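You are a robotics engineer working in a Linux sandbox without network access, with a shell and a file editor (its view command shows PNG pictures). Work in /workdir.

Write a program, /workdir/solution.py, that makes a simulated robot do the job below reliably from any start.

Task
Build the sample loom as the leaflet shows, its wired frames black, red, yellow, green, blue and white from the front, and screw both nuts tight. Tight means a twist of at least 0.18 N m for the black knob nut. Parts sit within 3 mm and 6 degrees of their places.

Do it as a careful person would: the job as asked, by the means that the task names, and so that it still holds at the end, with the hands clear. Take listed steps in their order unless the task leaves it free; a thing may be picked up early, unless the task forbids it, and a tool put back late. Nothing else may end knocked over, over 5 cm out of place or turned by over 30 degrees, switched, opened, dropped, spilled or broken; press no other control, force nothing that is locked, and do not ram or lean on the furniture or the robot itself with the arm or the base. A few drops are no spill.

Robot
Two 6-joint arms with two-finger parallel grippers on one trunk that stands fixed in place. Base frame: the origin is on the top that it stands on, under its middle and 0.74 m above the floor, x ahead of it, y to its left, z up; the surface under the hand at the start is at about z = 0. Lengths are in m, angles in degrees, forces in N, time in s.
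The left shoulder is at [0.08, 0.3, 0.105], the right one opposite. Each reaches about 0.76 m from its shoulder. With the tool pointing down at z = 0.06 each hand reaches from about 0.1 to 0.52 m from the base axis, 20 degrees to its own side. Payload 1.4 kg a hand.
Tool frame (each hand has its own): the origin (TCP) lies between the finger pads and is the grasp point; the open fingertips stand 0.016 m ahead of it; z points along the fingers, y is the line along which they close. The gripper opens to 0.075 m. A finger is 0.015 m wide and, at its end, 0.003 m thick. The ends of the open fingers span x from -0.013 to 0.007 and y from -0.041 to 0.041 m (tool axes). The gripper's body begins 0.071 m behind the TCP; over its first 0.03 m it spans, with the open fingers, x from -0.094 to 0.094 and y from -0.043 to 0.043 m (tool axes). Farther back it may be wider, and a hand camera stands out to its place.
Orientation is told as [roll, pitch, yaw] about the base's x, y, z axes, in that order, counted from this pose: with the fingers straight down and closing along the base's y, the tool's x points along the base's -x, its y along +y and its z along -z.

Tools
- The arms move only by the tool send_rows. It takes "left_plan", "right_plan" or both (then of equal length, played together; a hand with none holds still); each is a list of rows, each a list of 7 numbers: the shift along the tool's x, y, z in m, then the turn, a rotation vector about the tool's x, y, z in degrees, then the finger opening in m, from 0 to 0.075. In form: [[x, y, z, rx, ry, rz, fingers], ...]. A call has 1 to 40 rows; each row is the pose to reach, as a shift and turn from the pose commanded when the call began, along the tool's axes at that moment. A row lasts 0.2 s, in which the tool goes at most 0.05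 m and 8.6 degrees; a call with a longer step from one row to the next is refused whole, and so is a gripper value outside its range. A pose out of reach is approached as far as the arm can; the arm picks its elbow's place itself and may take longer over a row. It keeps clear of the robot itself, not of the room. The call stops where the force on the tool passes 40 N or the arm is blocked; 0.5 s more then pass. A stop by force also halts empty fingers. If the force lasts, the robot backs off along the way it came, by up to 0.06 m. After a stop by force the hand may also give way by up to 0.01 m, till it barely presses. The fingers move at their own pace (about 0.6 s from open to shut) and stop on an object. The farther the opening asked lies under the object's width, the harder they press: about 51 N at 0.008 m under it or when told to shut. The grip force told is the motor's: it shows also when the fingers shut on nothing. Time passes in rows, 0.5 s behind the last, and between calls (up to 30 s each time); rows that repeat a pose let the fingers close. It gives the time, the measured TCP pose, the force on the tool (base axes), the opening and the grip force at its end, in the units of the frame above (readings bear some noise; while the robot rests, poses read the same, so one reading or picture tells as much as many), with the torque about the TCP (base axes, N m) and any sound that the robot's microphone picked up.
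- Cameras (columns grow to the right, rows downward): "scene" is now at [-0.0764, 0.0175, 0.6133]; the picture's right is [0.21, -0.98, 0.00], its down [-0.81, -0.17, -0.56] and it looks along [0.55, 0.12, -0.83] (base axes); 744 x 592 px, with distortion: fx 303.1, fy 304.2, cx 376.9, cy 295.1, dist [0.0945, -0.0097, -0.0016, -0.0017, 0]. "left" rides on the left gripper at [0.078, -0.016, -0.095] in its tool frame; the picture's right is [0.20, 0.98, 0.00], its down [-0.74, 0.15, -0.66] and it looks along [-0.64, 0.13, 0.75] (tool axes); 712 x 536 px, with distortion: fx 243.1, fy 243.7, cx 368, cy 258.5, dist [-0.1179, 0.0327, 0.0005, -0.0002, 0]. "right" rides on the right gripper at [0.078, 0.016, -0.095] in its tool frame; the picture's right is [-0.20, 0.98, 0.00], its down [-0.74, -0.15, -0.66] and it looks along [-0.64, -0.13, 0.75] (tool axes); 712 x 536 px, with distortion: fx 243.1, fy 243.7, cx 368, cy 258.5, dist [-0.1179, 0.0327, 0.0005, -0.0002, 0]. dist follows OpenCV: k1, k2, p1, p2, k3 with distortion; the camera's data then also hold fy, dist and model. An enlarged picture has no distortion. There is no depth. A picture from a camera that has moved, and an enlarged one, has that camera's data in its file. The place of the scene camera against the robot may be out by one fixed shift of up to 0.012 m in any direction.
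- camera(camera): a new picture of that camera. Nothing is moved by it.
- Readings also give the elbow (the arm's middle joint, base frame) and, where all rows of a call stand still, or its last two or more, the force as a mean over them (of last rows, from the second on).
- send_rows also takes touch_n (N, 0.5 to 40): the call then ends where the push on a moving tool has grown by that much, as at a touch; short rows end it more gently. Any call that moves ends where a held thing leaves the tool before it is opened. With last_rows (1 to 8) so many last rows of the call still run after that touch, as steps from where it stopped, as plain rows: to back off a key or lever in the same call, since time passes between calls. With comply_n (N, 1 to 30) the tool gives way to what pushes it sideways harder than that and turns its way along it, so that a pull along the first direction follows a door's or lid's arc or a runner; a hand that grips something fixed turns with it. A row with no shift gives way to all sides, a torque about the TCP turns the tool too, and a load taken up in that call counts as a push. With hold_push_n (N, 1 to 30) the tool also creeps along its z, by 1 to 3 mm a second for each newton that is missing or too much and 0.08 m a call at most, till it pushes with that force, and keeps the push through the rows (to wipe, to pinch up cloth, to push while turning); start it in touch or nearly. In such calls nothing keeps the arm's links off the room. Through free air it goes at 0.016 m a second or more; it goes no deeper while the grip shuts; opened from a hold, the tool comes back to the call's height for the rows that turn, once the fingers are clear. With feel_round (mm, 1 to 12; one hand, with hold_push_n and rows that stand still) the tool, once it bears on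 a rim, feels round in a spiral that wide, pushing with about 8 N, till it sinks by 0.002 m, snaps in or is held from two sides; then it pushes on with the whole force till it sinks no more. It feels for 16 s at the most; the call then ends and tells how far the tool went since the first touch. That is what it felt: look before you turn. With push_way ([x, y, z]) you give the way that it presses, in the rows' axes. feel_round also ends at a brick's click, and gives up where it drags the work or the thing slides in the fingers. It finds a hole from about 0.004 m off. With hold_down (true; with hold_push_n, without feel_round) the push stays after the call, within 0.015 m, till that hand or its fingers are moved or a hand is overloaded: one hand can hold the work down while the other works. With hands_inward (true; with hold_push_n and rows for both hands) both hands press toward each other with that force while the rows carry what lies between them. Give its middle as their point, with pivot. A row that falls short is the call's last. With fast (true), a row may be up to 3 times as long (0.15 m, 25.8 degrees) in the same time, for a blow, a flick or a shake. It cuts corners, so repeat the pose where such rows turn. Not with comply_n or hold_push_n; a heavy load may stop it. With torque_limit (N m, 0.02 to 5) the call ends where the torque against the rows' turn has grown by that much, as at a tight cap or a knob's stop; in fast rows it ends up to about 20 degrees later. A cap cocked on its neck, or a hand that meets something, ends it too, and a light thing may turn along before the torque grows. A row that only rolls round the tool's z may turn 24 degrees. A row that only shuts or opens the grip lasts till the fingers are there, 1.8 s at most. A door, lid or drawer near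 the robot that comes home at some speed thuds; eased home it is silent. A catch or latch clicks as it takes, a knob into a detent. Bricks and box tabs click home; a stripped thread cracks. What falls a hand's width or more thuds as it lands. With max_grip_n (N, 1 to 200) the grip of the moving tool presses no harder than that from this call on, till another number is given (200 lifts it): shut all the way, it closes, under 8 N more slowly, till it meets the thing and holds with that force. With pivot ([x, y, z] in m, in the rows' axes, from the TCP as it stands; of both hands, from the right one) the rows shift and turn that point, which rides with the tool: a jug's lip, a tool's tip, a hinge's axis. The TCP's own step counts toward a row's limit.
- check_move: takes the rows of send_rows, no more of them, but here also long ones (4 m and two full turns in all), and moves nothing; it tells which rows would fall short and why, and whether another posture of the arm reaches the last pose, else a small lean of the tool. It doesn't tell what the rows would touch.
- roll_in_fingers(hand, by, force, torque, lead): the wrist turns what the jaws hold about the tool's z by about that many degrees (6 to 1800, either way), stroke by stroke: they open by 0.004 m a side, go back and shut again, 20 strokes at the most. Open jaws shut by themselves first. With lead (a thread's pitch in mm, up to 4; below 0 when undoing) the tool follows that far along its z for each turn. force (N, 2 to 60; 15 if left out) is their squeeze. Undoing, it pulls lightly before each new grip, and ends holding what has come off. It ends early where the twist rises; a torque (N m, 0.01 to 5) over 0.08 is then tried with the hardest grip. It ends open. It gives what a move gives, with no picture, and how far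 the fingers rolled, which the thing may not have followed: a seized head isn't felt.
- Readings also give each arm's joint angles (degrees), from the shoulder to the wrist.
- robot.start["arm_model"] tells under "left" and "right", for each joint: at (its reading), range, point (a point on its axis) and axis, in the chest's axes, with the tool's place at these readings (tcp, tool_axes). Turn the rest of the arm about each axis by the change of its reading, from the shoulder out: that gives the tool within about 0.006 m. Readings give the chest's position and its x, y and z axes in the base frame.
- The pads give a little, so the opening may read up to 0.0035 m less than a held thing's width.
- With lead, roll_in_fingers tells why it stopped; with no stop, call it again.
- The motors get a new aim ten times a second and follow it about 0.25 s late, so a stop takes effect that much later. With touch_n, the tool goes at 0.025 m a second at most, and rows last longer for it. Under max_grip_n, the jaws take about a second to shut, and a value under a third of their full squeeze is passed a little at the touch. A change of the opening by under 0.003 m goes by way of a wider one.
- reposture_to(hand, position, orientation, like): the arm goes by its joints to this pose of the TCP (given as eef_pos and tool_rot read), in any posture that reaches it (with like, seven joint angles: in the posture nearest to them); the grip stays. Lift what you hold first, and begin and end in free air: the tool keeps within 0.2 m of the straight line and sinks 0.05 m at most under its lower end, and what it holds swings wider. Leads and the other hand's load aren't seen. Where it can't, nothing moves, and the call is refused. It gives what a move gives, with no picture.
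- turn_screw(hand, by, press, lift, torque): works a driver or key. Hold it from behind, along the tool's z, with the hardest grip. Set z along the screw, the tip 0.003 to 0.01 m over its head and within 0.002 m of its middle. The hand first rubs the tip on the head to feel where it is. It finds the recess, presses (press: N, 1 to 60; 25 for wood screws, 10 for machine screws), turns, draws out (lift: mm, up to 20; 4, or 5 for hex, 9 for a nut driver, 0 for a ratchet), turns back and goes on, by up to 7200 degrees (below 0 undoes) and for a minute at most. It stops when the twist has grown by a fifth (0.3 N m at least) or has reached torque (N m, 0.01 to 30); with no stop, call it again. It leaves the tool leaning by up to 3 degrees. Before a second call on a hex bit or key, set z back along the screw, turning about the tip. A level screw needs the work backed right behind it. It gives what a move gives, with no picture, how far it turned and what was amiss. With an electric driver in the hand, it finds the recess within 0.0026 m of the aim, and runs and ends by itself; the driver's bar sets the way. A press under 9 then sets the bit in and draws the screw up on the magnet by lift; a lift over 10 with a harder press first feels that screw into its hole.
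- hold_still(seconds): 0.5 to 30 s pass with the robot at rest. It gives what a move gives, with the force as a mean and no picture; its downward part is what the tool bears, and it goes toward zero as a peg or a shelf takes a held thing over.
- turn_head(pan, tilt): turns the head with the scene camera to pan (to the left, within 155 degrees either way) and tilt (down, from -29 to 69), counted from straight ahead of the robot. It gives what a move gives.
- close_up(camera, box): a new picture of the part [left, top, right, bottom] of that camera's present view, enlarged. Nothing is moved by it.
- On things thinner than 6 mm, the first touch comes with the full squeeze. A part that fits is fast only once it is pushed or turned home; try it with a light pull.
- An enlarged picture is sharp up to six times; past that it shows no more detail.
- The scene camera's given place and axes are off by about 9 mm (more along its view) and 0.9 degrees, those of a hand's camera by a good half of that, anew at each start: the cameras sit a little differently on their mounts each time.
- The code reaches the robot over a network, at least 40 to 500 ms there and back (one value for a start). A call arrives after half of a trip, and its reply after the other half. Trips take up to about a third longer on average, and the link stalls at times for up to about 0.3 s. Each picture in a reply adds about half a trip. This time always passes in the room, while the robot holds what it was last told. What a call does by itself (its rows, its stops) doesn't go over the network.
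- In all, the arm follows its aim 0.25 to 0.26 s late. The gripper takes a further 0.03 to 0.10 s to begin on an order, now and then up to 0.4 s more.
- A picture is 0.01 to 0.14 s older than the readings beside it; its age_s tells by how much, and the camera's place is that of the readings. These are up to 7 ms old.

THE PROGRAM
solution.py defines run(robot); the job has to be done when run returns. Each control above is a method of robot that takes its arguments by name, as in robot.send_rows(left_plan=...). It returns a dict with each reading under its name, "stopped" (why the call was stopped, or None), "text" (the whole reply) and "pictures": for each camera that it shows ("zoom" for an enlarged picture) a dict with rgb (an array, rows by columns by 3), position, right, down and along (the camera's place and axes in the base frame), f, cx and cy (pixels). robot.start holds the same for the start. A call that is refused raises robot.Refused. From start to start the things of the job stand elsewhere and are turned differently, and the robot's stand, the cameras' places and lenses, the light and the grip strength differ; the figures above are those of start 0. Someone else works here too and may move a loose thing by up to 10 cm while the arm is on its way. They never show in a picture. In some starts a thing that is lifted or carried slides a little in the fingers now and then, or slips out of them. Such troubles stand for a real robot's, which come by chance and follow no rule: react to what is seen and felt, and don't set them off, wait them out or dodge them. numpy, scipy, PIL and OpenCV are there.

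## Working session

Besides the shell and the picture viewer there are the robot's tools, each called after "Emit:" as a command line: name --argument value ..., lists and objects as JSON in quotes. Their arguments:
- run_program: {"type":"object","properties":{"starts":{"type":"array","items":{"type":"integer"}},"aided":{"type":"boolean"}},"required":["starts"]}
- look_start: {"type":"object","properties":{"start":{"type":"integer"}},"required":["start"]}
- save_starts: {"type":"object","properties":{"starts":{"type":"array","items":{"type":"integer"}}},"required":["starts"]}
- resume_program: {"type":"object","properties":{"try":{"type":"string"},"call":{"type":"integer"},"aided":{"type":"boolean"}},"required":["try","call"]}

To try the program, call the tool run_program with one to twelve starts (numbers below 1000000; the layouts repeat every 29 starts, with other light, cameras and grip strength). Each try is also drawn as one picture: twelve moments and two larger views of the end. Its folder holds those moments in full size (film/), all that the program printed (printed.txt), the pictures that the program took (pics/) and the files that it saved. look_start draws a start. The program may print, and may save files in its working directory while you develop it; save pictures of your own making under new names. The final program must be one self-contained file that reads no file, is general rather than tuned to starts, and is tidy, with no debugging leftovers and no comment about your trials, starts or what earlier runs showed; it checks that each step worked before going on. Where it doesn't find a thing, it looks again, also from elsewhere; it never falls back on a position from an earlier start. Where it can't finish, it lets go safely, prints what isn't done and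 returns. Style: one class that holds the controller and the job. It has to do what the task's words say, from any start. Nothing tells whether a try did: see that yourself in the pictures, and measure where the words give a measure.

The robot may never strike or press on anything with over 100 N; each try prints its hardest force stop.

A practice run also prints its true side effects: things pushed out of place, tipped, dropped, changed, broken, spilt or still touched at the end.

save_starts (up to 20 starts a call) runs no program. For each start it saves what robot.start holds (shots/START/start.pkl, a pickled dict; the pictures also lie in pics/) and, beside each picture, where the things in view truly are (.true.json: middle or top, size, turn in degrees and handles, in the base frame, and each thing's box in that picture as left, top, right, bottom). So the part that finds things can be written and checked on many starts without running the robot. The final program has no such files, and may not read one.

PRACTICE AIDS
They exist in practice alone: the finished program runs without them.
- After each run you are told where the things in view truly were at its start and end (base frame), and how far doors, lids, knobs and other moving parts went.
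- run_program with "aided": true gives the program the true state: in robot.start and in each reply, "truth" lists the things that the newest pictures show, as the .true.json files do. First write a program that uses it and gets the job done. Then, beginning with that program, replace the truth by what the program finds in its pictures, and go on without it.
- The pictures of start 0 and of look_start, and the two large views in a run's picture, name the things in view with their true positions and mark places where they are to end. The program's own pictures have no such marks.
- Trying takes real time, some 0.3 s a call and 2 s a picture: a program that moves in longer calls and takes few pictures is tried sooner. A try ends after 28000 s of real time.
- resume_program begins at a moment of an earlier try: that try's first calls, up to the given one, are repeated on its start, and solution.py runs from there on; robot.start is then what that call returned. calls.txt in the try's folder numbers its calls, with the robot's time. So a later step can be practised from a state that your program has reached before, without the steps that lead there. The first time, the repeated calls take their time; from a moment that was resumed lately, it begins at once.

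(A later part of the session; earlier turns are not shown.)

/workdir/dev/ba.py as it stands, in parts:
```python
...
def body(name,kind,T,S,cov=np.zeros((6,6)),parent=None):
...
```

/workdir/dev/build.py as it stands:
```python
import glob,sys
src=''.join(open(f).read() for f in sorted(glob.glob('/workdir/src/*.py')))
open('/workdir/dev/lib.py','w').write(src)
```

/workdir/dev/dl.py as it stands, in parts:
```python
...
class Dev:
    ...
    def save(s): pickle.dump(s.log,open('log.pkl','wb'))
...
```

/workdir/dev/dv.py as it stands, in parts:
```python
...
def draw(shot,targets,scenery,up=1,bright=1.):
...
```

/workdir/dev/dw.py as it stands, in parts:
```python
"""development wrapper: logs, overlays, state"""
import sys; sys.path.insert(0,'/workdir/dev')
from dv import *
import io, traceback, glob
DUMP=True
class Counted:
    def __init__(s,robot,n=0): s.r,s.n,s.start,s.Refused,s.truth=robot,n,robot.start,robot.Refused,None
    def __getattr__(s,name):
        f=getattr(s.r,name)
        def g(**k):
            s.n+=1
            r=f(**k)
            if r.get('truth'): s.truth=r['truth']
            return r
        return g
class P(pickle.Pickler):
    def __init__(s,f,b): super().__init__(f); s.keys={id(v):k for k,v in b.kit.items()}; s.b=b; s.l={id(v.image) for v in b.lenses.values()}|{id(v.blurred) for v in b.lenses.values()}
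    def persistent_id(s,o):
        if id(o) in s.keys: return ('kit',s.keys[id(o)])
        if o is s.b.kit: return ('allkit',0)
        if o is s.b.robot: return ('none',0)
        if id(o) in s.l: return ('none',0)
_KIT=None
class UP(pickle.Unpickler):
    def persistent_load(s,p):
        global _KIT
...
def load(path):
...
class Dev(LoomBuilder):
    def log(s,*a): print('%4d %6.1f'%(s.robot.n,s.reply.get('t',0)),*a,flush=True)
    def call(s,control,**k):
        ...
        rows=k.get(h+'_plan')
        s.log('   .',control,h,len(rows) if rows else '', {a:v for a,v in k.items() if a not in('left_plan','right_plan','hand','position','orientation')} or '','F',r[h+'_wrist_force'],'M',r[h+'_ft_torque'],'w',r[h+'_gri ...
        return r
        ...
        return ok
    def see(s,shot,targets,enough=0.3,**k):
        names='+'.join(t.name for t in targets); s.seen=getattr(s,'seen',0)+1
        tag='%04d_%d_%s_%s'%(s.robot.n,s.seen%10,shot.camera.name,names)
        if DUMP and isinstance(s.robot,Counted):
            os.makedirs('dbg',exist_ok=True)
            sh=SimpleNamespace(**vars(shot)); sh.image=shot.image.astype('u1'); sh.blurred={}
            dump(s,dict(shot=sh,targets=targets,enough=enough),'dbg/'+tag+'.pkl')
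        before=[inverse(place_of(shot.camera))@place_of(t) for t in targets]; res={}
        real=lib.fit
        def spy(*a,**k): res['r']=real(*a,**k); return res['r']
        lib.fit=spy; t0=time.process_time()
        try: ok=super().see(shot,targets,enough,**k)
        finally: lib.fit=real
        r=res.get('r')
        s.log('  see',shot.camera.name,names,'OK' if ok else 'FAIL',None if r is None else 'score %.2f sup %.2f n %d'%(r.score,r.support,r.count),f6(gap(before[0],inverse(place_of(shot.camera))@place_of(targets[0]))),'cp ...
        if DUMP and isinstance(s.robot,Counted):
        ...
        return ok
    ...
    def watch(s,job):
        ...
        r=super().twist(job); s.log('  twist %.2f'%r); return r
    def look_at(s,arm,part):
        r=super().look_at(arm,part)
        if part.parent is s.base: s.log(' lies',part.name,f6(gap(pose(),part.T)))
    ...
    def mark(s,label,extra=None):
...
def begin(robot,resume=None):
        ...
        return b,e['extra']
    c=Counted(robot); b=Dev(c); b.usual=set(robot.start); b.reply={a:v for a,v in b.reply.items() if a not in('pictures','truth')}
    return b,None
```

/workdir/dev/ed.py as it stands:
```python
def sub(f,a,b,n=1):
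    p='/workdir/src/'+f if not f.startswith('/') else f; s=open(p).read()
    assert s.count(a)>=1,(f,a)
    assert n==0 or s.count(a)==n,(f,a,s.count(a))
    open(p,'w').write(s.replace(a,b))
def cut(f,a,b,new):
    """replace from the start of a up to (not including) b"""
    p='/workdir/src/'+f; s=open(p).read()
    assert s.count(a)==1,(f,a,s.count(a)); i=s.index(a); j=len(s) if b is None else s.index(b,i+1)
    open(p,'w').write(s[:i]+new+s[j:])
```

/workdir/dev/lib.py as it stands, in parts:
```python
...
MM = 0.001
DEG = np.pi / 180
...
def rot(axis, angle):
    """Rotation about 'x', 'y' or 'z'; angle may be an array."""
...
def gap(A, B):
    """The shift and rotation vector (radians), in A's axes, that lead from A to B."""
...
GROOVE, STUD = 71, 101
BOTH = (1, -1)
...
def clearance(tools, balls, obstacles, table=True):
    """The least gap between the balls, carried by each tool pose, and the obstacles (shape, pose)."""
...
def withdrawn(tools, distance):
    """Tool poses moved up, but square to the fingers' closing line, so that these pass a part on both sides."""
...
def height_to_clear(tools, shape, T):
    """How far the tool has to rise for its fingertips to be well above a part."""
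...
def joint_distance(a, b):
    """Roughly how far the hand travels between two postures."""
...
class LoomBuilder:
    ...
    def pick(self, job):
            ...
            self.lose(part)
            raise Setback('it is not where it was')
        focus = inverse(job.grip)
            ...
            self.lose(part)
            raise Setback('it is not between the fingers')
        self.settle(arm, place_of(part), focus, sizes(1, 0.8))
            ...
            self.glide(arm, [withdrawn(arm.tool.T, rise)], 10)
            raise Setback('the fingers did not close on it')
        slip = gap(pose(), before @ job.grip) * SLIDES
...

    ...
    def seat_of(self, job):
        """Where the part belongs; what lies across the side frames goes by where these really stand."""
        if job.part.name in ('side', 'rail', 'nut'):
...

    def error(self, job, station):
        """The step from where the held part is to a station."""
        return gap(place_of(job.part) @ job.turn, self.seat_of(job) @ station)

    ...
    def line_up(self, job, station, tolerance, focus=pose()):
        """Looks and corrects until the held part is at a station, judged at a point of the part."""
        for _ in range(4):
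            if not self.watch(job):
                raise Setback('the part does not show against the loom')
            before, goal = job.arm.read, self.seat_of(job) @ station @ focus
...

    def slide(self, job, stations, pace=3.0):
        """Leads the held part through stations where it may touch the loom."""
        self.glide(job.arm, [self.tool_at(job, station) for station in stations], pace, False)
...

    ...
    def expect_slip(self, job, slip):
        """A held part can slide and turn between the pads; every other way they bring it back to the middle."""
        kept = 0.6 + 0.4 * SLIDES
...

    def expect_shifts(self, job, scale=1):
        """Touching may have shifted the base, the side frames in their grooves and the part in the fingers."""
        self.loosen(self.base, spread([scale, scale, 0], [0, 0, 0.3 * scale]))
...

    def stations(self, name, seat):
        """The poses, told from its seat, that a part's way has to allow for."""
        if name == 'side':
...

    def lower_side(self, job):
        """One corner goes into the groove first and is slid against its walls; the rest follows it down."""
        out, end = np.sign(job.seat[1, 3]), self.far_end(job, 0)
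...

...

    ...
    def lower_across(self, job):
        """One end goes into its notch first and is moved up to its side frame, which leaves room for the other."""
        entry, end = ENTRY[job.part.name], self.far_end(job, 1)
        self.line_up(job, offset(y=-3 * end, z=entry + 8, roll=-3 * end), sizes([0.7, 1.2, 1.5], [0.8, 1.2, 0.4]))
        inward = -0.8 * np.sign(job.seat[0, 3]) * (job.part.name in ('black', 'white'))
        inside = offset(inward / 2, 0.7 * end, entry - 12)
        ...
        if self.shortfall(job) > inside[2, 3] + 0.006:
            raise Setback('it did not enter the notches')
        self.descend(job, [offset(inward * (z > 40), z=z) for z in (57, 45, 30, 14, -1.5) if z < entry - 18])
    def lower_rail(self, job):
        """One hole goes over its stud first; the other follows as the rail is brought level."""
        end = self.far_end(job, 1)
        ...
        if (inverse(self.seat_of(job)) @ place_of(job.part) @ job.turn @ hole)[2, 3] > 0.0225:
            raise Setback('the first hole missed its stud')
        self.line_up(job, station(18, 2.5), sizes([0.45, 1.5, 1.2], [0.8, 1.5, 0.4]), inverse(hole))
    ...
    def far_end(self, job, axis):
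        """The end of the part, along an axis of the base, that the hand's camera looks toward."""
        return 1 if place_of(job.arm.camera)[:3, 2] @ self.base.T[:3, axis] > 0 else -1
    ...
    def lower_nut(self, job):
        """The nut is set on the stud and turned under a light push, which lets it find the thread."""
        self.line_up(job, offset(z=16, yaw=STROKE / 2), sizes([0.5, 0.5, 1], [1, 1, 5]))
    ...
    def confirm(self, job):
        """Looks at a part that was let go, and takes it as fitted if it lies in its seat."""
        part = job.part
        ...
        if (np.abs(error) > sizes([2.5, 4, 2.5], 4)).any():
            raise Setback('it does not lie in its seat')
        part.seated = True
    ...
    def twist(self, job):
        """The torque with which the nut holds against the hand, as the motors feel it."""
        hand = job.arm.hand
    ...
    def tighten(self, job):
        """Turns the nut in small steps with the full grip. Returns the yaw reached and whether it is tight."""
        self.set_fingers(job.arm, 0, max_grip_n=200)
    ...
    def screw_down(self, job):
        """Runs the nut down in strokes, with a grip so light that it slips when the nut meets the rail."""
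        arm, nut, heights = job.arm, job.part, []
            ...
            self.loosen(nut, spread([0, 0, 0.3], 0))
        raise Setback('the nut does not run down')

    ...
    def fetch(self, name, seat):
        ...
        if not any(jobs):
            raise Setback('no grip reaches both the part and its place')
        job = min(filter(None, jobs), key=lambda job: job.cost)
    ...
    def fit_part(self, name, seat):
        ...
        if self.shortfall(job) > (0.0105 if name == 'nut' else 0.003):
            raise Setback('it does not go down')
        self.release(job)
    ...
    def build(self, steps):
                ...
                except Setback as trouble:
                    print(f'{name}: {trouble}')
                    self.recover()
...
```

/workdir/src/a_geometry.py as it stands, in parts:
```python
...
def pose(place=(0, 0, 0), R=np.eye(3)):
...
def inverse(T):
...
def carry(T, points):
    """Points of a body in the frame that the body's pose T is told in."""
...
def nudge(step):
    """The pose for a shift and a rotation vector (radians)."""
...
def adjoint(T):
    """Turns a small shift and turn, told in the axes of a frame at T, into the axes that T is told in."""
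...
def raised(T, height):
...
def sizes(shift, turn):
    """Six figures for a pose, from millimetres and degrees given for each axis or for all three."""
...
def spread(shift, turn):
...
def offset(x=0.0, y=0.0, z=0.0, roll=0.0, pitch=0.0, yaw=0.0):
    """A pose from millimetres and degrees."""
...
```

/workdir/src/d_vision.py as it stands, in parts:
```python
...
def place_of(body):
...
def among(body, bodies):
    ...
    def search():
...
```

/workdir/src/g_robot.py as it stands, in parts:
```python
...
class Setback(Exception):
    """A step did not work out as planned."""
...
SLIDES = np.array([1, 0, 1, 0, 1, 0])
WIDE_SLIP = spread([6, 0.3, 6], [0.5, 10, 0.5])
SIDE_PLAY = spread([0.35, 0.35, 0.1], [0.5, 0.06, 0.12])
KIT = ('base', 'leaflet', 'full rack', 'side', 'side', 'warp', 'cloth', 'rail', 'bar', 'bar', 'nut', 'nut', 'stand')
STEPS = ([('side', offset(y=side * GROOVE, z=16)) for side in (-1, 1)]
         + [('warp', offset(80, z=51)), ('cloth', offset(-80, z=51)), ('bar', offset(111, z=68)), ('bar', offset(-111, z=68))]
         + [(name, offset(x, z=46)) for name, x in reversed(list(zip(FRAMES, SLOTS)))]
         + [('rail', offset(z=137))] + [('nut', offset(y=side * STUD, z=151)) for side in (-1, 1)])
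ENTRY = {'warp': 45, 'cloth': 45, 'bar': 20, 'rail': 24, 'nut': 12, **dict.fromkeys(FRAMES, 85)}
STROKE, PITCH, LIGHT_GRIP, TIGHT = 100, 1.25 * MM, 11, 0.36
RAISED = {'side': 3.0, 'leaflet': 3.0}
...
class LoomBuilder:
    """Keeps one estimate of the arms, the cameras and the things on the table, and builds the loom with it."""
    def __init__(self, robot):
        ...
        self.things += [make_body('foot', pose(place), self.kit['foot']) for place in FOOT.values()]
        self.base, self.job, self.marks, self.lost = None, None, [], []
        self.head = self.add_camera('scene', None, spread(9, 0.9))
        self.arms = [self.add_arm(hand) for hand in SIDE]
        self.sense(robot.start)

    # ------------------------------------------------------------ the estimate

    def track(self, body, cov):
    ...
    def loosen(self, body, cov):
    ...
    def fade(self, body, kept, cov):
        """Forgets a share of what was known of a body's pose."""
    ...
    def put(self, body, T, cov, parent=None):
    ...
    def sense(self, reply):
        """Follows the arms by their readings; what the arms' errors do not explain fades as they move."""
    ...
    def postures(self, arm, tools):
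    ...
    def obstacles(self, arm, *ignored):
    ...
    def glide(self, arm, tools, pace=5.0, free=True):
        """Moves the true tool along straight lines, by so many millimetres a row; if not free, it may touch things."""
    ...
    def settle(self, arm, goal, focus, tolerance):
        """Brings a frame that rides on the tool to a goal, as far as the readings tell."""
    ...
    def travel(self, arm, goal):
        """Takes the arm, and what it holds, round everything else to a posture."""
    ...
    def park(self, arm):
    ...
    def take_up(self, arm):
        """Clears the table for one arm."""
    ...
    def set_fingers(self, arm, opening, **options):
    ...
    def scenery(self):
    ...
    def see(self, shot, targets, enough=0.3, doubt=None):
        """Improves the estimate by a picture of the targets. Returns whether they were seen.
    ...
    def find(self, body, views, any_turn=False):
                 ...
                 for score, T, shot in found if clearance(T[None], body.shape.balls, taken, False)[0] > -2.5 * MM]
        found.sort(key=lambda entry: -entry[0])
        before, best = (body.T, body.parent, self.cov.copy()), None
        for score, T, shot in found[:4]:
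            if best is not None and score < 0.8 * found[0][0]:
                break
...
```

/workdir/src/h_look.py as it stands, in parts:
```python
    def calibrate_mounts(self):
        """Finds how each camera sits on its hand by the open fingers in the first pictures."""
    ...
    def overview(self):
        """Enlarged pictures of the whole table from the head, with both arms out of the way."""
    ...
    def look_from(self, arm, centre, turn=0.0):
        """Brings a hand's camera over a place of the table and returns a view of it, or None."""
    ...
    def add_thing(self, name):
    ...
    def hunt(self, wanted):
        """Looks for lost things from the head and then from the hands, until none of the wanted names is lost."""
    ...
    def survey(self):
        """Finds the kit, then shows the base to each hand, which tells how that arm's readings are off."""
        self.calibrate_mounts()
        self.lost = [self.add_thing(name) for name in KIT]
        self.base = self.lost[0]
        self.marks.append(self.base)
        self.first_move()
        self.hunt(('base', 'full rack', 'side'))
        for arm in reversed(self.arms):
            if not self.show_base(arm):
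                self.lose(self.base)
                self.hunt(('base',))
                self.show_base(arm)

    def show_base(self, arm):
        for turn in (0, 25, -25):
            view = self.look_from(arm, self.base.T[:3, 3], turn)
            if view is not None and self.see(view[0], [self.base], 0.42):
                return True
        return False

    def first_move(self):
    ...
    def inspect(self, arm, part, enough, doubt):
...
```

```bash
cd /workdir; python3 -c "
import pickle; d=pickle.load(open('shots/0/start.pkl','rb')); print([k for k in d]); print(d['left_joint angles'])"
cat > src/j_job.py <<'E'

    # ------------------------------------------------------------ taking and giving

    def lose(self, part):
        if among(part, self.things):
            part.T, part.parent, part.seat = place_of(part), None, None
            self.things = [body for body in self.things if body is not part]
            self.lost.append(part)

    def pick(self, job):
        arm, part, focus = job.arm, job.part, inverse(job.grip)
        self.take_up(arm)
        tool = place_of(part) @ job.grip
        rise = height_to_clear(tool, part.shape, place_of(part))
        arm.opening = self.widest(job, withdrawn(np.array([tool] * 2), [0, 0.012]), 0.024)
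        self.travel(arm, self.postures(arm, withdrawn(tool, rise)))
        self.loosen(part, spread([1.5, 1.5, 0.2], [0.2, 0.2, 1.5]))
        if not self.inspect(arm, part, 0.36, spread([8, 8, 4], [3, 3, 6])):
            self.lose(part)
            raise Setback('it is not where it was')
        self.job = job
        self.settle(arm, withdrawn(place_of(part) @ job.grip, rise) @ focus, focus, sizes(2, 1.5))
        self.glide(arm, [withdrawn(place_of(part) @ job.grip, 0.003)], 8)
        if not self.inspect(arm, part, 0.33, spread([5, 5, 2], [2, 2, 4])):
            self.lose(part)
            raise Setback('it is not between the fingers')
        self.settle(arm, place_of(part), focus, sizes(1, 0.8))
        slip = gap(pose(), inverse(arm.tool.T) @ place_of(part) @ job.grip) * SLIDES
        self.set_fingers(arm, 0, max_grip_n=200)
        arm.least = max(0.002, job.width - 0.005)
        if not arm.least < arm.width < job.width + 0.003:
            part.missed.append(place_of(part)[:3, 3])
            self.lose(part)
            raise Setback('the fingers did not close on it')
        self.put(part, arm.tool.T @ nudge(slip) @ focus, spread([1.5, 0.3, 1.5], [0.5, 2, 0.5]), arm.tool)
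        arm.load, part.lever, part.seat, part.missed = part, adjoint(job.grip), None, []
        self.glide(arm, [raised(arm.tool.T, 0.03)], 6)
        self.check_load(job)

    def check_load(self, job):
        """Finds how the part sits in the hand now."""
        self.expect_slip(job, 0.6)
        self.inspect(job.arm, job.part, 0.35, WIDE_SLIP)

    def release(self, job, parent):
        arm, part = job.arm, job.part
        self.set_fingers(arm, self.widest(job, withdrawn(np.array([arm.tool.T] * 2), [0, 0.012]), 0.016))
        self.put(part, place_of(part), spread(1.5, 1.2), parent)
        arm.load = None

    def withdraw(self, job):
        """Takes the open hand up and away from a part."""
        self.job = None
        rise = height_to_clear(job.arm.tool.T, job.part.shape, place_of(job.part)) - 0.008
        self.glide(job.arm, [withdrawn(job.arm.tool.T, rise)], 6, False)

    def free_spots(self, part, near):
        """Poses in which a part would stand on the table clear of everything else, the nearest to a place first."""
        steps = np.arange(-0.18, 0.19, 0.03)
        places = near[:2] + np.array(sorted(itertools.product(steps, steps), key=np.linalg.norm))
        places = places[(np.abs(places - [0.33, 0.15]) < [0.18, 0.52]).all(1)]
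        spots = pose(np.c_[places, np.full(len(places), part.shape.rest)][:, None], rot('z', np.arange(0, 360, 20))).reshape(-1, 4, 4)
        others = [(body.shape, place_of(body)) for body in self.things if body is not part]
        return spots[clearance(spots, part.shape.balls[::5], others, False) > 0.022]

    def set_down(self, job):
        """Stands the held part on a free spot of the table."""
        arm, part = job.arm, job.part
        tools = self.free_spots(part, job.origin[:3, 3]) @ inverse(part.T)
        costs = self.posture_costs(arm, [tools, raised(tools, 0.03)], job.width + 0.012, self.obstacles(arm))
        costs += 8 * np.linalg.norm(tools[:, :2, 3] - job.origin[:2, 3], axis=1)
        if np.isinf(costs.min(initial=np.inf)):
            raise Setback('no free spot to set it down')
        tool = tools[costs.argmin()]
        self.travel(arm, self.postures(arm, raised(tool, 0.03)))
        self.glide(arm, [raised(tool, 0.008), raised(tool, -0.003)], 3, False)
        self.release(job, None)
        self.withdraw(job)

    # ------------------------------------------------------------ fitting

    def seat_of(self, job):
        """Where the part belongs; what lies across the side frames goes by where these really stand."""
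        if job.part.name in ('side', 'rail', 'nut'):
            return self.base.T @ job.seat
        x, _, z = job.seat[:3, 3]
        right, left = sorted((carry(side.T, np.array([(x, 0, z - 0.016)]))[0] for side in self.marks[1:3]), key=lambda p: p[1])
        middle = np.r_[(left + right)[:2] / 2, z]
        return self.base.T @ pose(middle, rot('z', np.arctan2(right[0] - left[0], left[1] - right[1]) / DEG))

    def error(self, job, station):
        """The step from where the held part is to a station."""
        return gap(place_of(job.part) @ job.turn, self.seat_of(job) @ station)

    def end_errors(self, job):
        """How far each of the part's two ends is from where it belongs."""
        ends = np.outer(BOTH, {'side': (0.11, 0, 0), 'nut': (0, 0.01, 0)}.get(job.part.name, (0, 0.071, 0)))
        return carry(inverse(self.seat_of(job)) @ place_of(job.part) @ job.turn, ends) - ends

    def shortfall(self, job):
        return self.end_errors(job)[:, 2].max()

    def tool_at(self, job, station):
        return self.seat_of(job) @ station @ inverse(job.part.T @ job.turn)

    def far_end(self, job, axis):
        """The end of the part, along an axis of the base, that the hand's camera looks toward."""
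        return 1 if place_of(job.arm.camera)[:3, 2] @ self.base.T[:3, axis] > 0 else -1

    def line_up(self, job, station, tolerance, focus=pose()):
        """Looks and corrects until the held part is at a station, judged at a point of the part."""
        for _ in range(4):
            if not self.watch(job):
                raise Setback('the part does not show against the loom')
            before, goal = job.arm.read, self.seat_of(job) @ station @ focus
            if (np.abs(gap(place_of(job.part) @ job.turn @ focus, goal)) > tolerance).any():
                self.settle(job.arm, goal, job.part.T @ job.turn @ focus, 0.85 * tolerance)
            if joint_distance(job.arm.read, before) < 0.003:
                return

    def slide(self, job, stations, pace=2.0):
        """Leads the held part through stations where it may touch the loom."""
        self.glide(job.arm, [self.tool_at(job, station) for station in stations], pace, False)

    def descend(self, job, stations):
        """Goes down through stations in short moves; a part that is held up is rubbed about under a light push."""
        for station in stations:
            self.slide(job, [station], 4)
            if self.error(job, station)[2] < -HELD_UP:
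                level = raised(station, -self.error(job, station)[2] - 0.005)
                self.slide(job, [level @ offset(x, y, yaw=yaw) for x, y, yaw in RUB] + [station])
            if self.error(job, station)[2] < -HELD_UP:
                break
        self.measure(job)

    def measure(self, job):
        self.expect_shifts(job)
        self.watch(job)

    def expect_slip(self, job, slip):
        """A held part can slide and turn between the pads; every other way they bring it back to the middle."""
        kept = 0.6 + 0.4 * SLIDES
        job.part.T = nudge(gap(pose(), job.part.T @ job.grip) * kept) @ inverse(job.grip)
        self.fade(job.part, kept, spread([slip, 0.25, slip], [0.4, 1.6 * slip, 0.4]))

    def expect_shifts(self, job):
        """Touching may have shifted the base, the side frames in their grooves and the part in the fingers."""
        self.loosen(self.base, spread([1, 1, 0], [0, 0, 0.3]))
        self.loosen(job.arm.tool, spread(0.5, 0.1))
        self.expect_slip(job, 0.8)
        for side in self.marks[1:3]:
            self.put(side, self.base.T @ side.seat, SIDE_PLAY, self.base)

    def stations(self, name, seat):
        """The poses, told from its seat, that a part's way has to allow for."""
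        if name == 'side':
            lean = 7 * np.sign(seat[1, 3])
            return [offset(z=32, roll=lean), offset(z=15, roll=lean), offset()]
        if name == 'nut':
            return [offset(z=28, yaw=STROKE / 2), offset(z=12, yaw=STROKE / 2), offset(z=6), offset(yaw=-STROKE / 2)]
        return [offset(z=ENTRY[name] + 15), offset(z=ENTRY[name] / 2), offset()]

    def lower_side(self, job):
        """One corner goes into the groove first and is slid against its walls; the rest follows it down."""
        out, end = np.sign(job.seat[1, 3]), self.far_end(job, 0)
        corner = offset(x=124 * end, y=-6 * out)

        def station(back, aside, z, roll, pitch):
            return corner @ offset(-back * end, aside * out, z, roll * out, pitch * end) @ inverse(corner)

        self.line_up(job, station(3, 3, 14, 7, 4), sizes([1, 0.7, 1.5], [1.2, 0.7, 0.3]))
        self.slide(job, [station(3, 3, 6, 7, 4), station(3, -2, 5, 7, 4), station(3, -1, -1, 3, 4), station(-2.5, -0.5, -1, 2, 4)])
        self.measure(job)
        self.slide(job, [station(-1.5, 0, -1, 1, 2), station(-0.5, 0, -2, 0, 0)], 3)
        self.measure(job)
        if self.shortfall(job) > SEATED:
            self.slide(job, [offset(x * end, y, -2, yaw=yaw) for x, y, yaw in RUB] + [offset(z=-2)])
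            self.measure(job)

    def lower_beam(self, job):
        self.line_up(job, offset(z=ENTRY[job.part.name] + 3), sizes([0.7, 1, 1.5], [1, 6, 0.4]))
        self.descend(job, [offset(z=z) for z in (37, 27, 18, 10, -1.5)])

    def lower_across(self, job):
        """One end goes into its notch first and is moved up to its side frame, which leaves room for the other.

        The outermost frames have a tall tooth on one side only, and are led down along it.
        """
        entry, end = ENTRY[job.part.name], self.far_end(job, 1)
        inward = -np.sign(job.seat[0, 3]) * (job.part.name in ('black', 'white'))
        self.line_up(job, offset(y=-4 * end, z=entry + 10, roll=-4 * end), sizes([0.7, 1.2, 1.5], [0.8, 1.2, 0.4]))
        self.slide(job, [offset(y=y * end, z=entry - 0.5, roll=-4 * end) for y in (-4, 2.5)])
        inside = offset(0.5 * inward, 0.7 * end, entry - 12)
        self.descend(job, [inside])
        if self.shortfall(job) > inside[2, 3] + 0.006:
            raise Setback('it did not enter the notches')
        self.descend(job, [offset(2 * inward * (z > 40), z=z, pitch=-inward * (z > 40))
                           for z in (57, 45, 30, 14, -1.5) if z < entry - 18])

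    def lower_rail(self, job):
        """One hole goes over its stud first; the other follows as the rail is brought level."""
        end = self.far_end(job, 1)
        hole = offset(y=STUD * end)

        def station(z, roll):
            return hole @ offset(z=z, roll=-roll * end) @ inverse(hole)

        self.line_up(job, station(26.5, 2.5), sizes([0.45, 0.45, 1], [0.6, 1.5, 0.25]), hole)
        self.slide(job, [station(18.5, 2.5)])
        self.measure(job)
        if (inverse(self.seat_of(job)) @ place_of(job.part) @ job.turn @ hole)[2, 3] > 0.0225:
            raise Setback('the first hole missed its stud')
        self.line_up(job, station(18, 2.5), sizes([0.45, 1.5, 1.2], [0.8, 1.5, 0.4]), inverse(hole))
        self.descend(job, [station(15, 0.3), station(7, 0), offset(z=-1.5)])

    def lower_nut(self, job):
        """The nut is set on the stud and turned under a light push, which lets it find the thread."""
        self.line_up(job, offset(z=16, yaw=STROKE / 2), sizes([0.5, 0.5, 1], [1, 1, 5]))
        self.slide(job, [offset(z=z, yaw=STROKE / 2) for z in (11, 6)])
        self.slide(job, [offset(z=5.5, yaw=yaw) for yaw in np.linspace(STROKE / 2, -STROKE / 2, 11)], 9)
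        self.measure(job)

    def confirm(self, job):
        """Looks at a part that was let go, and takes it as fitted if it lies in its seat."""
        part = job.part
        self.loosen(self.base, spread([1, 1, 0], [0, 0, 0.3]))
        for _ in range(2):
            seen = self.look_at(job.arm, part, spread(5, 4))[1]
            if seen and (np.abs(self.end_errors(job)) < [0.003, 0.004, SEATED]).all():
                part.seated = True
                self.put(part, self.seat_of(job), SIDE_PLAY, self.base)
                self.marks += [part] * (part.name in ('side', 'rail'))
                return
            self.park(job.arm)
            self.put(part, self.seat_of(job) @ inverse(job.turn), spread(2, 2), self.base)
        raise Setback('it does not lie in its seat')

    # ------------------------------------------------------------ screwing

    def tool_round(self, job, yaw, push=0.0):
        """The tool's pose at a nut that is on its stud."""
        return pose(place_of(job.part)[:3, 3], self.base.T[:3, :3]) @ offset(z=-push, yaw=yaw) @ job.hold

    def turn_to(self, job, start, end, push=0.0, free=False):
        yaws = np.linspace(start, end, int(abs(end - start) / 7.4) + 2)[1:]
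        self.glide(job.arm, [self.tool_round(job, yaw, push) for yaw in yaws], 22, free)

    def twist(self, job):
        """The torque with which the nut holds against the hand, as the motors feel it."""
        hand = job.arm.hand
        lever = job.arm.tool.T[:3, 3] - place_of(job.part)[:3, 3]
        return (self.reply[hand + '_ft_torque'] + np.cross(lever, self.reply[hand + '_wrist_force']))[2]

    def nut_height(self, job):
        return job.part.T[2, 3] - job.seat[2, 3]

    def reach_nut(self, job):
        """Brings the open fingers round a nut that is on its stud already."""
        self.take_up(job.arm)
        job.arm.opening = job.width + 0.02
        self.travel(job.arm, self.postures(job.arm, withdrawn(self.tool_round(job, -STROKE / 2), 0.035)))
        self.look_at_nut(job)
        self.job = job
        self.glide(job.arm, [self.tool_round(job, -STROKE / 2)])

    def look_at_nut(self, job):
        self.loosen(self.base, spread([0.5, 0.5, 0], [0, 0, 0.3]))
        if not self.look_at(job.arm, job.part, spread([0, 0, 3], 0))[1]:
            self.lose(job.part)
            raise Setback('the nut does not show on its stud')

    def tighten(self, job):
        """Turns the nut in small steps with the full grip. Returns the yaw reached and whether it is tight."""
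        self.set_fingers(job.arm, 0, max_grip_n=200)
        yaw, firm = STROKE / 2, 0
        while firm < 2 and yaw > 0:
            self.turn_to(job, yaw, yaw - 2.5, 1.5)
            yaw -= 2.5
            twist = self.twist(job)
            firm += twist > TIGHT
            if twist < TIGHT / 2 and yaw <= STROKE / 2 - 5 and not firm:
                break
        return yaw, firm >= 2

    def screw_down(self, job):
        """Runs the nut down in strokes, with a grip so light that it slips when the nut meets the rail."""
        arm, nut, heights = job.arm, job.part, []
        self.put(nut, self.base.T @ raised(job.seat, self.nut_height(job)), spread([0.15, 0.15, 1], 0.3), self.base)
        for stroke in range(60):
            self.turn_to(job, -STROKE / 2, STROKE / 2, free=True)
            if stroke % 2 == 0:
                self.look_at_nut(job)
                heights.append(self.nut_height(job))
            yaw, tight = self.tighten(job) if self.nut_height(job) < 0.0018 else (STROKE / 2, False)
            if not tight:
                self.set_fingers(arm, 0, max_grip_n=LIGHT_GRIP)
                self.turn_to(job, yaw, -STROKE / 2, 3 if self.nut_height(job) > 0.0075 else 0.5)
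            self.set_fingers(arm, job.width + 0.014, max_grip_n=200)
            if tight:
                nut.seated = True
                return self.withdraw(job)
            if len(heights) > 4 and heights[-5] - heights[-1] < 0.0008:
                break
            nut.T = raised(nut.T, -min(PITCH * STROKE / 360, max(0, self.nut_height(job))))
            self.loosen(nut, spread([0, 0, 0.3], 0))
        raise Setback('the nut does not run down')

    # ------------------------------------------------------------ the job

    def choose(self, name, seat):
        """Plans the next move of a part of that name; one that lies at this seat already goes before the others."""
        self.hunt((name,))
        parts = [part for part in self.things if part.name == name and not part.seated]
        there = [part for part in parts if np.linalg.norm((self.base.T @ seat - place_of(part))[:3, 3]) < 0.03]
        jobs = [self.plan(part, place_of(part), self.base.T @ seat, self.stations(name, seat)) for part in there or parts]
        if not any(jobs):
            raise Setback('no grip reaches both the part and its place')
        job = min(filter(None, jobs), key=lambda job: job.cost)
        job.seat = seat
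        return job

    def fit_part(self, name, seat):
        self.hunt(('base',))
        job = self.job or self.choose(name, seat)
        if name == 'nut' and job.part.seat is seat:
            self.reach_nut(job)
            return self.screw_down(job)
        if job.arm.load is None:
            self.pick(job)
        job.tries += 1
        self.travel(job.arm, self.postures(job.arm, self.tool_at(job, self.stations(name, seat)[0])))
        self.check_load(job)
        self.expect_shifts(job)
        {'side': self.lower_side, 'warp': self.lower_beam, 'cloth': self.lower_beam, 'rail': self.lower_rail,
         'nut': self.lower_nut}.get(name, self.lower_across)(job)
        if self.shortfall(job) > (0.0105 if name == 'nut' else SEATED):
            raise Setback('it does not go down')
        self.release(job, self.base)
        job.part.seat = seat
        if name == 'nut':
            return self.screw_down(job)
        self.withdraw(job)
        self.confirm(job)

    def recover(self):
        """After a setback, takes an empty hand away from what it was at, or a held part up out of the loom."""
        job = self.job
        if job is None:
            return
        arm = job.arm
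        if arm.load is not None and arm.width < arm.least:
            arm.load = None
            self.lose(job.part)
        if arm.load is None:
            self.set_fingers(arm, max(arm.opening, job.width + 0.012), max_grip_n=200)
            return self.withdraw(job)
        error = self.seat_of(job) @ self.stations(job.part.name, job.seat)[0] - place_of(job.part)
        if np.linalg.norm(error[:2, 3]) < 0.03 and error[2, 3] > 0.002:
            self.glide(arm, [raised(arm.tool.T, error[2, 3])], 5, False)
        if job.tries >= TRIES_PER_GRIP:
            arm.shunned.append(arm.joints)
            job.tries = 0
            self.set_down(job)

    def do_step(self, name, seat):
        for _ in range(ATTEMPTS):
            try:
                self.recover()
                return self.fit_part(name, seat)
            except Setback as trouble:
                print(f'{name}: {trouble}')
        raise Setback(f'{name} could not be fitted')

    def leave(self):
        """Lets go of what is still held and takes both hands clear."""
        for _ in range(3):
            try:
                self.recover()
                if self.job is not None:
                    self.set_down(self.job)
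                for arm in self.arms:
                    self.park(arm)
                return
            except Setback as trouble:
                print(f'leaving: {trouble}')

    def build(self):
        steps = list(STEPS)
        try:
            self.survey()
            while steps:
                self.do_step(*steps[0])
                steps.pop(0)
                if len(steps) == len(STEPS) - 2 and self.lost:
                    self.search(self.overview())
        except Setback as trouble:
            print(f'Stopped: {trouble}.')
        self.leave()
        print('Not done: ' + ', '.join(name for name, _ in steps) if steps else 'The loom is built and both nuts are tight.')


def run(robot):
    LoomBuilder(robot).build()
E
python3 - <<'E'
import sys; sys.path.insert(0,'/workdir/dev')
from ed import *
sub('g_robot.py',"STROKE, PITCH,","RUB = ((2.5, 0, 0), (-2.5, 0, 0), (0, 2, 0), (0, -2, 0), (0, 0, 1.5), (0, 0, -1.5))\nHELD_UP, SEATED = 5.5 * MM, 2.8 * MM\nATTEMPTS, TRIES_PER_GRIP = 16, 5\nSTROKE, PITCH,")
D='/workdir/dev/dw.py'
sub(D,"def see(s,shot,targets,enough=0.3,**k):","def see(s,shot,targets,enough=0.3,doubt=None):")
sub(D,"dict(shot=sh,targets=targets,enough=enough)","dict(shot=sh,targets=targets,enough=enough,doubt=doubt)")
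sub(D,"def spy(*a,**k): res['r']=real(*a,**k); return res['r']","def spy(*a,**k): r=real(*a,**k); res.setdefault('all',[]).append(r); return r")
sub(D,"super().see(shot,targets,enough,**k)","super().see(shot,targets,enough,doubt)")
sub(D,"r=res.get('r')\n","r=res['all'][0]; wide='' if len(res['all'])<2 or res['all'][1] is None else 'wide %.2f'%res['all'][1].score\n")
sub(D,"%(r.score,r.support,r.count),","%(r.score,r.support,r.count),wide,")
sub(D,'''        if DUMP and isinstance(s.robot,Counted):
            try: Image.fromarray(draw(shot,targets,s.scenery())).save('dbg/'+tag+'.jpg',quality=90)
            except Exception as e: print('draw',e)
''','')
sub(D,'''    def look_at(s,arm,part):
        r=super().look_at(arm,part)''','''    def recover(s):
        try: return super().recover()
        except Setback as e: s.log('SETBACK in recover',e); raise
    def look_at(s,arm,part,doubt=None):
        r=super().look_at(arm,part,doubt)''')
sub(D,"'position','orientation')}","'position','orientation','like')}")
open('/workdir/dev/go.py','w').write('''import sys
res=sys.argv[1] if len(sys.argv)>1 and sys.argv[1]!='-' else None
until=int(sys.argv[2]) if len(sys.argv)>2 else 15
open('/workdir/solution.py','w').write(f"""import sys; sys.path.insert(0,'/workdir/dev')
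from dw import *
def run(robot):
    b,k=begin(robot,{('/workdir/runs/'+res) if res else None!r})
    lib.STEPS_ALL=STEPS
    try:
        if k is None: b.survey(); k=0
        for i in range(k,{until}):
            b.do_step(*STEPS[i])
            if i==1 and b.lost: b.search(b.overview())
        b.mark('end',{until})
        if {until}==15: b.leave()
    except Exception as e:
        b.mark('fail',k); print(traceback.format_exc()[-700:])
    print('\\\\n'*40+' '*3000)
""")
if res:
    sys.path.insert(0,'/workdir/dev'); from dw import *
    print('call',load('/workdir/runs/'+res)[1]['n'])
''')
E
python3 dev/build.py; python3 dev/go.py; cat solution.py; python3 -c "import sys; sys.path.insert(0,'dev'); import dw"
```

```text
['stopped', 'text', 't', 'left_eef_pos', 'left_tool_rot', 'left_wrist_force', 'left_ft_torque', 'left_grip_width', 'left_gripper_force', 'left_joint angles', 'left_elbow', 'right_eef_pos', 'right_tool_rot', 'right_wrist_force', 'right_ft_torque', 'right_grip_width', 'right_gripper_force', 'right_joint angles', 'right_elbow', 'chest position', 'chest axes', 'head pan, tilt', 'pictures', 'arm_model']
[0.5, 24.7, 0.0, 75.4, 81.2, 89.5, 0.6]
import sys; sys.path.insert(0,'/workdir/dev')
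from dw import *
def run(robot):
    b,k=begin(robot,None)
    lib.STEPS_ALL=STEPS
    try:
        if k is None: b.survey(); k=0
        for i in range(k,15):
            b.do_step(*STEPS[i])
            if i==1 and b.lost: b.search(b.overview())
        b.mark('end',15)
        if 15==15: b.leave()
    except Exception as e:
        b.mark('fail',k); print(traceback.format_exc()[-700:])
    print('\n'*40+' '*3000)
```

```bash
cd /workdir; python3 - <<'E'
import sys; sys.path.insert(0,'/workdir/dev')
from ed import *
J='j_job.py'; G='g_robot.py'; H='h_look.py'
sub(J,"job.part.seat is seat:","np.array_equal(job.part.seat, seat):")
cut(J,'''        self.look_at_nut(job)
        self.job = job''','    def tighten(','''        if not self.look_at_nut(job):
            self.lose(job.part)
            raise Setback('it is not on its stud')
        self.job = job
        self.glide(job.arm, [self.tool_round(job, -STROKE / 2)])

    def look_at_nut(self, job):
        self.loosen(self.base, spread([0.5, 0.5, 0], [0, 0, 0.3]))
        return self.look_at(job.arm, job.part, spread([0, 0, 3], 0))[1]

''')
sub(J,'''                self.look_at_nut(job)
                heights''','''                if not self.look_at_nut(job):
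                    raise Setback('it does not show between the fingers')
                heights''')
cut(J,'''        for _ in range(2):
            seen =''','    # ------------------------------------------------------------ screwing','''        for again in (False, True):
            if again:
                self.park(job.arm)
                self.put(part, self.seat_of(job) @ inverse(job.turn), spread(2, 2), self.base)
            seen = self.look_at(job.arm, part, spread(5, 4))[1]
            if seen and (np.abs(self.end_errors(job)) < [0.003, 0.004, SEATED]).all():
                part.seated = True
                self.put(part, self.seat_of(job), SIDE_PLAY, self.base)
                self.marks += [part] * (part.name in ('side', 'rail'))
                return
        raise Setback('it does not lie in its seat')

''')
cut(J,'    def do_step(',None,'''    def insist(self, what, action, *arguments):
        """Tries a step again after each setback."""
        for _ in range(ATTEMPTS):
            try:
                self.recover()
                return action(*arguments)
            except Setback as trouble:
                print(f'{what}: {trouble}')
        raise Setback(what)

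    def leave(self):
        """Lets go of what is still held and takes both hands clear."""
        if self.job is not None:
            self.set_down(self.job)
        for arm in self.arms:
            self.park(arm)

    def build(self):
        left = list(STEPS)
        try:
            self.insist('lifting the hands', self.first_move)
            self.insist('finding the kit', self.survey)
            while left:
                self.insist(left[0][0], self.fit_part, *left[0])
                left.pop(0)
        except Setback:
            print('Not done: ' + ', '.join(name for name, _ in left))
        try:
            self.insist('taking the hands clear', self.leave)
        except Setback:
            print('Not done: taking the hands clear')


def run(robot):
    LoomBuilder(robot).build()
''')
sub(J,'''        self.hunt((name,))
        parts =''','''        if name == 'warp' and self.lost:
            self.search(self.overview())
        self.hunt((name,))
        parts =''')
sub(H,'''        self.calibrate_mounts()
        self.lost = [self.add_thing(name) for name in KIT]
        self.base = self.lost[0]
        self.marks.append(self.base)
        self.first_move()
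''','')
sub(H,'''            if not self.show_base(arm):
                self.lose(self.base)
                self.hunt(('base',))
                self.show_base(arm)

    def show_base(self, arm):
        for turn in (0, 25, -25):
            view = self.look_from(arm, self.base.T[:3, 3], turn)
            if view is not None and self.see(view[0], [self.base], 0.42):
                return True
        return False
''','''            views = (self.look_from(arm, self.base.T[:3, 3], turn) for turn in (0, 25, -25))
            seen = (self.see(view[0], [self.base], 0.42) for view in views if view)
            if not next(seen, True) and not any(seen):
                self.lose(self.base)
                raise Setback('the base is not where it was')
''')
sub(G,'''        self.base, self.job, self.marks, self.lost = None, None, [], []
''','''        self.lost = [self.add_thing(name) for name in KIT]
        self.base, self.marks, self.job = self.lost[0], self.lost[:1], None
''')
sub(G,'''        self.sense(robot.start)

''','''        self.sense(robot.start)
        self.calibrate_mounts()

''')
sub(G,'''        found.sort(key=lambda entry: -entry[0])
''','''        found.sort(key=lambda entry: -entry[0])
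        if body is self.base and len(self.marks) > 1:
            found.insert(0, (0.0, body.T, min(views, key=lambda view: np.linalg.norm(view[1] - body.T[:3, 3]))[0]))
''')
D='/workdir/dev/dw.py'
sub(D,"    c=Counted(robot); b=Dev(c); b.usual","    c=Counted(robot); b=Dev(c); b.usual")
sub('/workdir/dev/go.py',"if k is None: b.survey(); k=0","if k is None: b.insist('rise',b.first_move); b.insist('survey',b.survey); k=0")
sub('/workdir/dev/go.py',"""            b.do_step(*STEPS[i])
            if i==1 and b.lost: b.search(b.overview())
""","""            b.insist(STEPS[i][0],b.fit_part,*STEPS[i])
""")
sub('/workdir/dev/go.py',"b.leave()","b.insist('leave',b.leave)")
sub('/workdir/dev/go.py',"    lib.STEPS_ALL=STEPS\n","")
E
python3 dev/build.py; python3 dev/go.py - 1; python3 -c "import sys; sys.path.insert(0,'dev'); import dw"
```

```text
(no output)
```

Emit:
run_program --starts '[24]'

```text
start 24: the program ran to its end; ended at 178 s after 93 calls; force stops 0; side effects: none; picture: runs/022_start24/film.png
truly, at the start (base frame, m): loom base middle [0.374, 0.335, 0.078], turned -86.0 degrees; loom side frame middle [0.343, 0.752, 0.058], turned -90.0 degrees; loom side frame middle [0.355, 0.672, 0.064], turned -90.0 degrees; red heddle shaft middle [0.457, 0.108, 0.047], turned -90.0 degrees; yellow heddle shaft middle [0.352, 0.108, 0.047], turned -90.0 degrees; green heddle shaft middle [0.492, 0.108, 0.047], turned -90.0 degrees; blue heddle shaft middle [0.422, 0.108, 0.047], turned -90.0 degrees; black reed middle [0.527, 0.108, 0.047], turned -90.0 degrees; white raddle middle [0.387, 0.108, 0.047], turned -90.0 degrees; purple warp beam middle [0.29, 0.083, 0.016], turned -82.0 degrees; bare cloth beam middle [0.114, 0.133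, 0.016], turned -138.0 degrees; cross bar middle [0.298, 0.566, 0.008], turned 1.0 degrees; cross bar middle [0.151, 0.631, 0.008], turned -175.0 degrees; top rail middle [0.301, 0.515, 0.006], turned 3.0 degrees; black knob nut middle [0.465, 0.515, 0.008], turned -117.0 degrees; black knob nut middle [0.498, 0.597, 0.008], turned -91.0 degrees
truly, at the end (base frame, m): loom base middle [0.374, 0.335, 0.078], turned -86.0 degrees; loom side frame middle [0.343, 0.752, 0.058], turned -90.0 degrees; loom side frame middle [0.38, 0.264, 0.074], turned -86.0 degrees; red heddle shaft middle [0.457, 0.108, 0.047], turned -90.0 degrees; yellow heddle shaft middle [0.352, 0.108, 0.047], turned -90.0 degrees; green heddle shaft middle [0.492, 0.108, 0.047], turned -90.0 degrees; blue heddle shaft middle [0.422, 0.108, 0.047], turned -90.0 degrees; black reed middle [0.527, 0.108, 0.047], turned -90.0 degrees; white raddle middle [0.387, 0.108, 0.047], turned -90.0 degrees; purple warp beam middle [0.29, 0.083, 0.016], turned -82.0 degrees; bare cloth beam middle [0.114, 0.133, 0.016], turned -138.0 degrees; cross bar middle [0.298, 0.566, 0.008], turned 1.0 degrees; cross bar middle [0.151, 0.631, 0.008], turned -175.0 degrees; top rail middle [0.301, 0.515, 0.006], turned 3.0 degrees; black knob nut middle [0.465, 0.515, 0.008], turned -117.0 degrees; black knob nut middle [0.498, 0.597, 0.008], turned -91.0 degrees
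```

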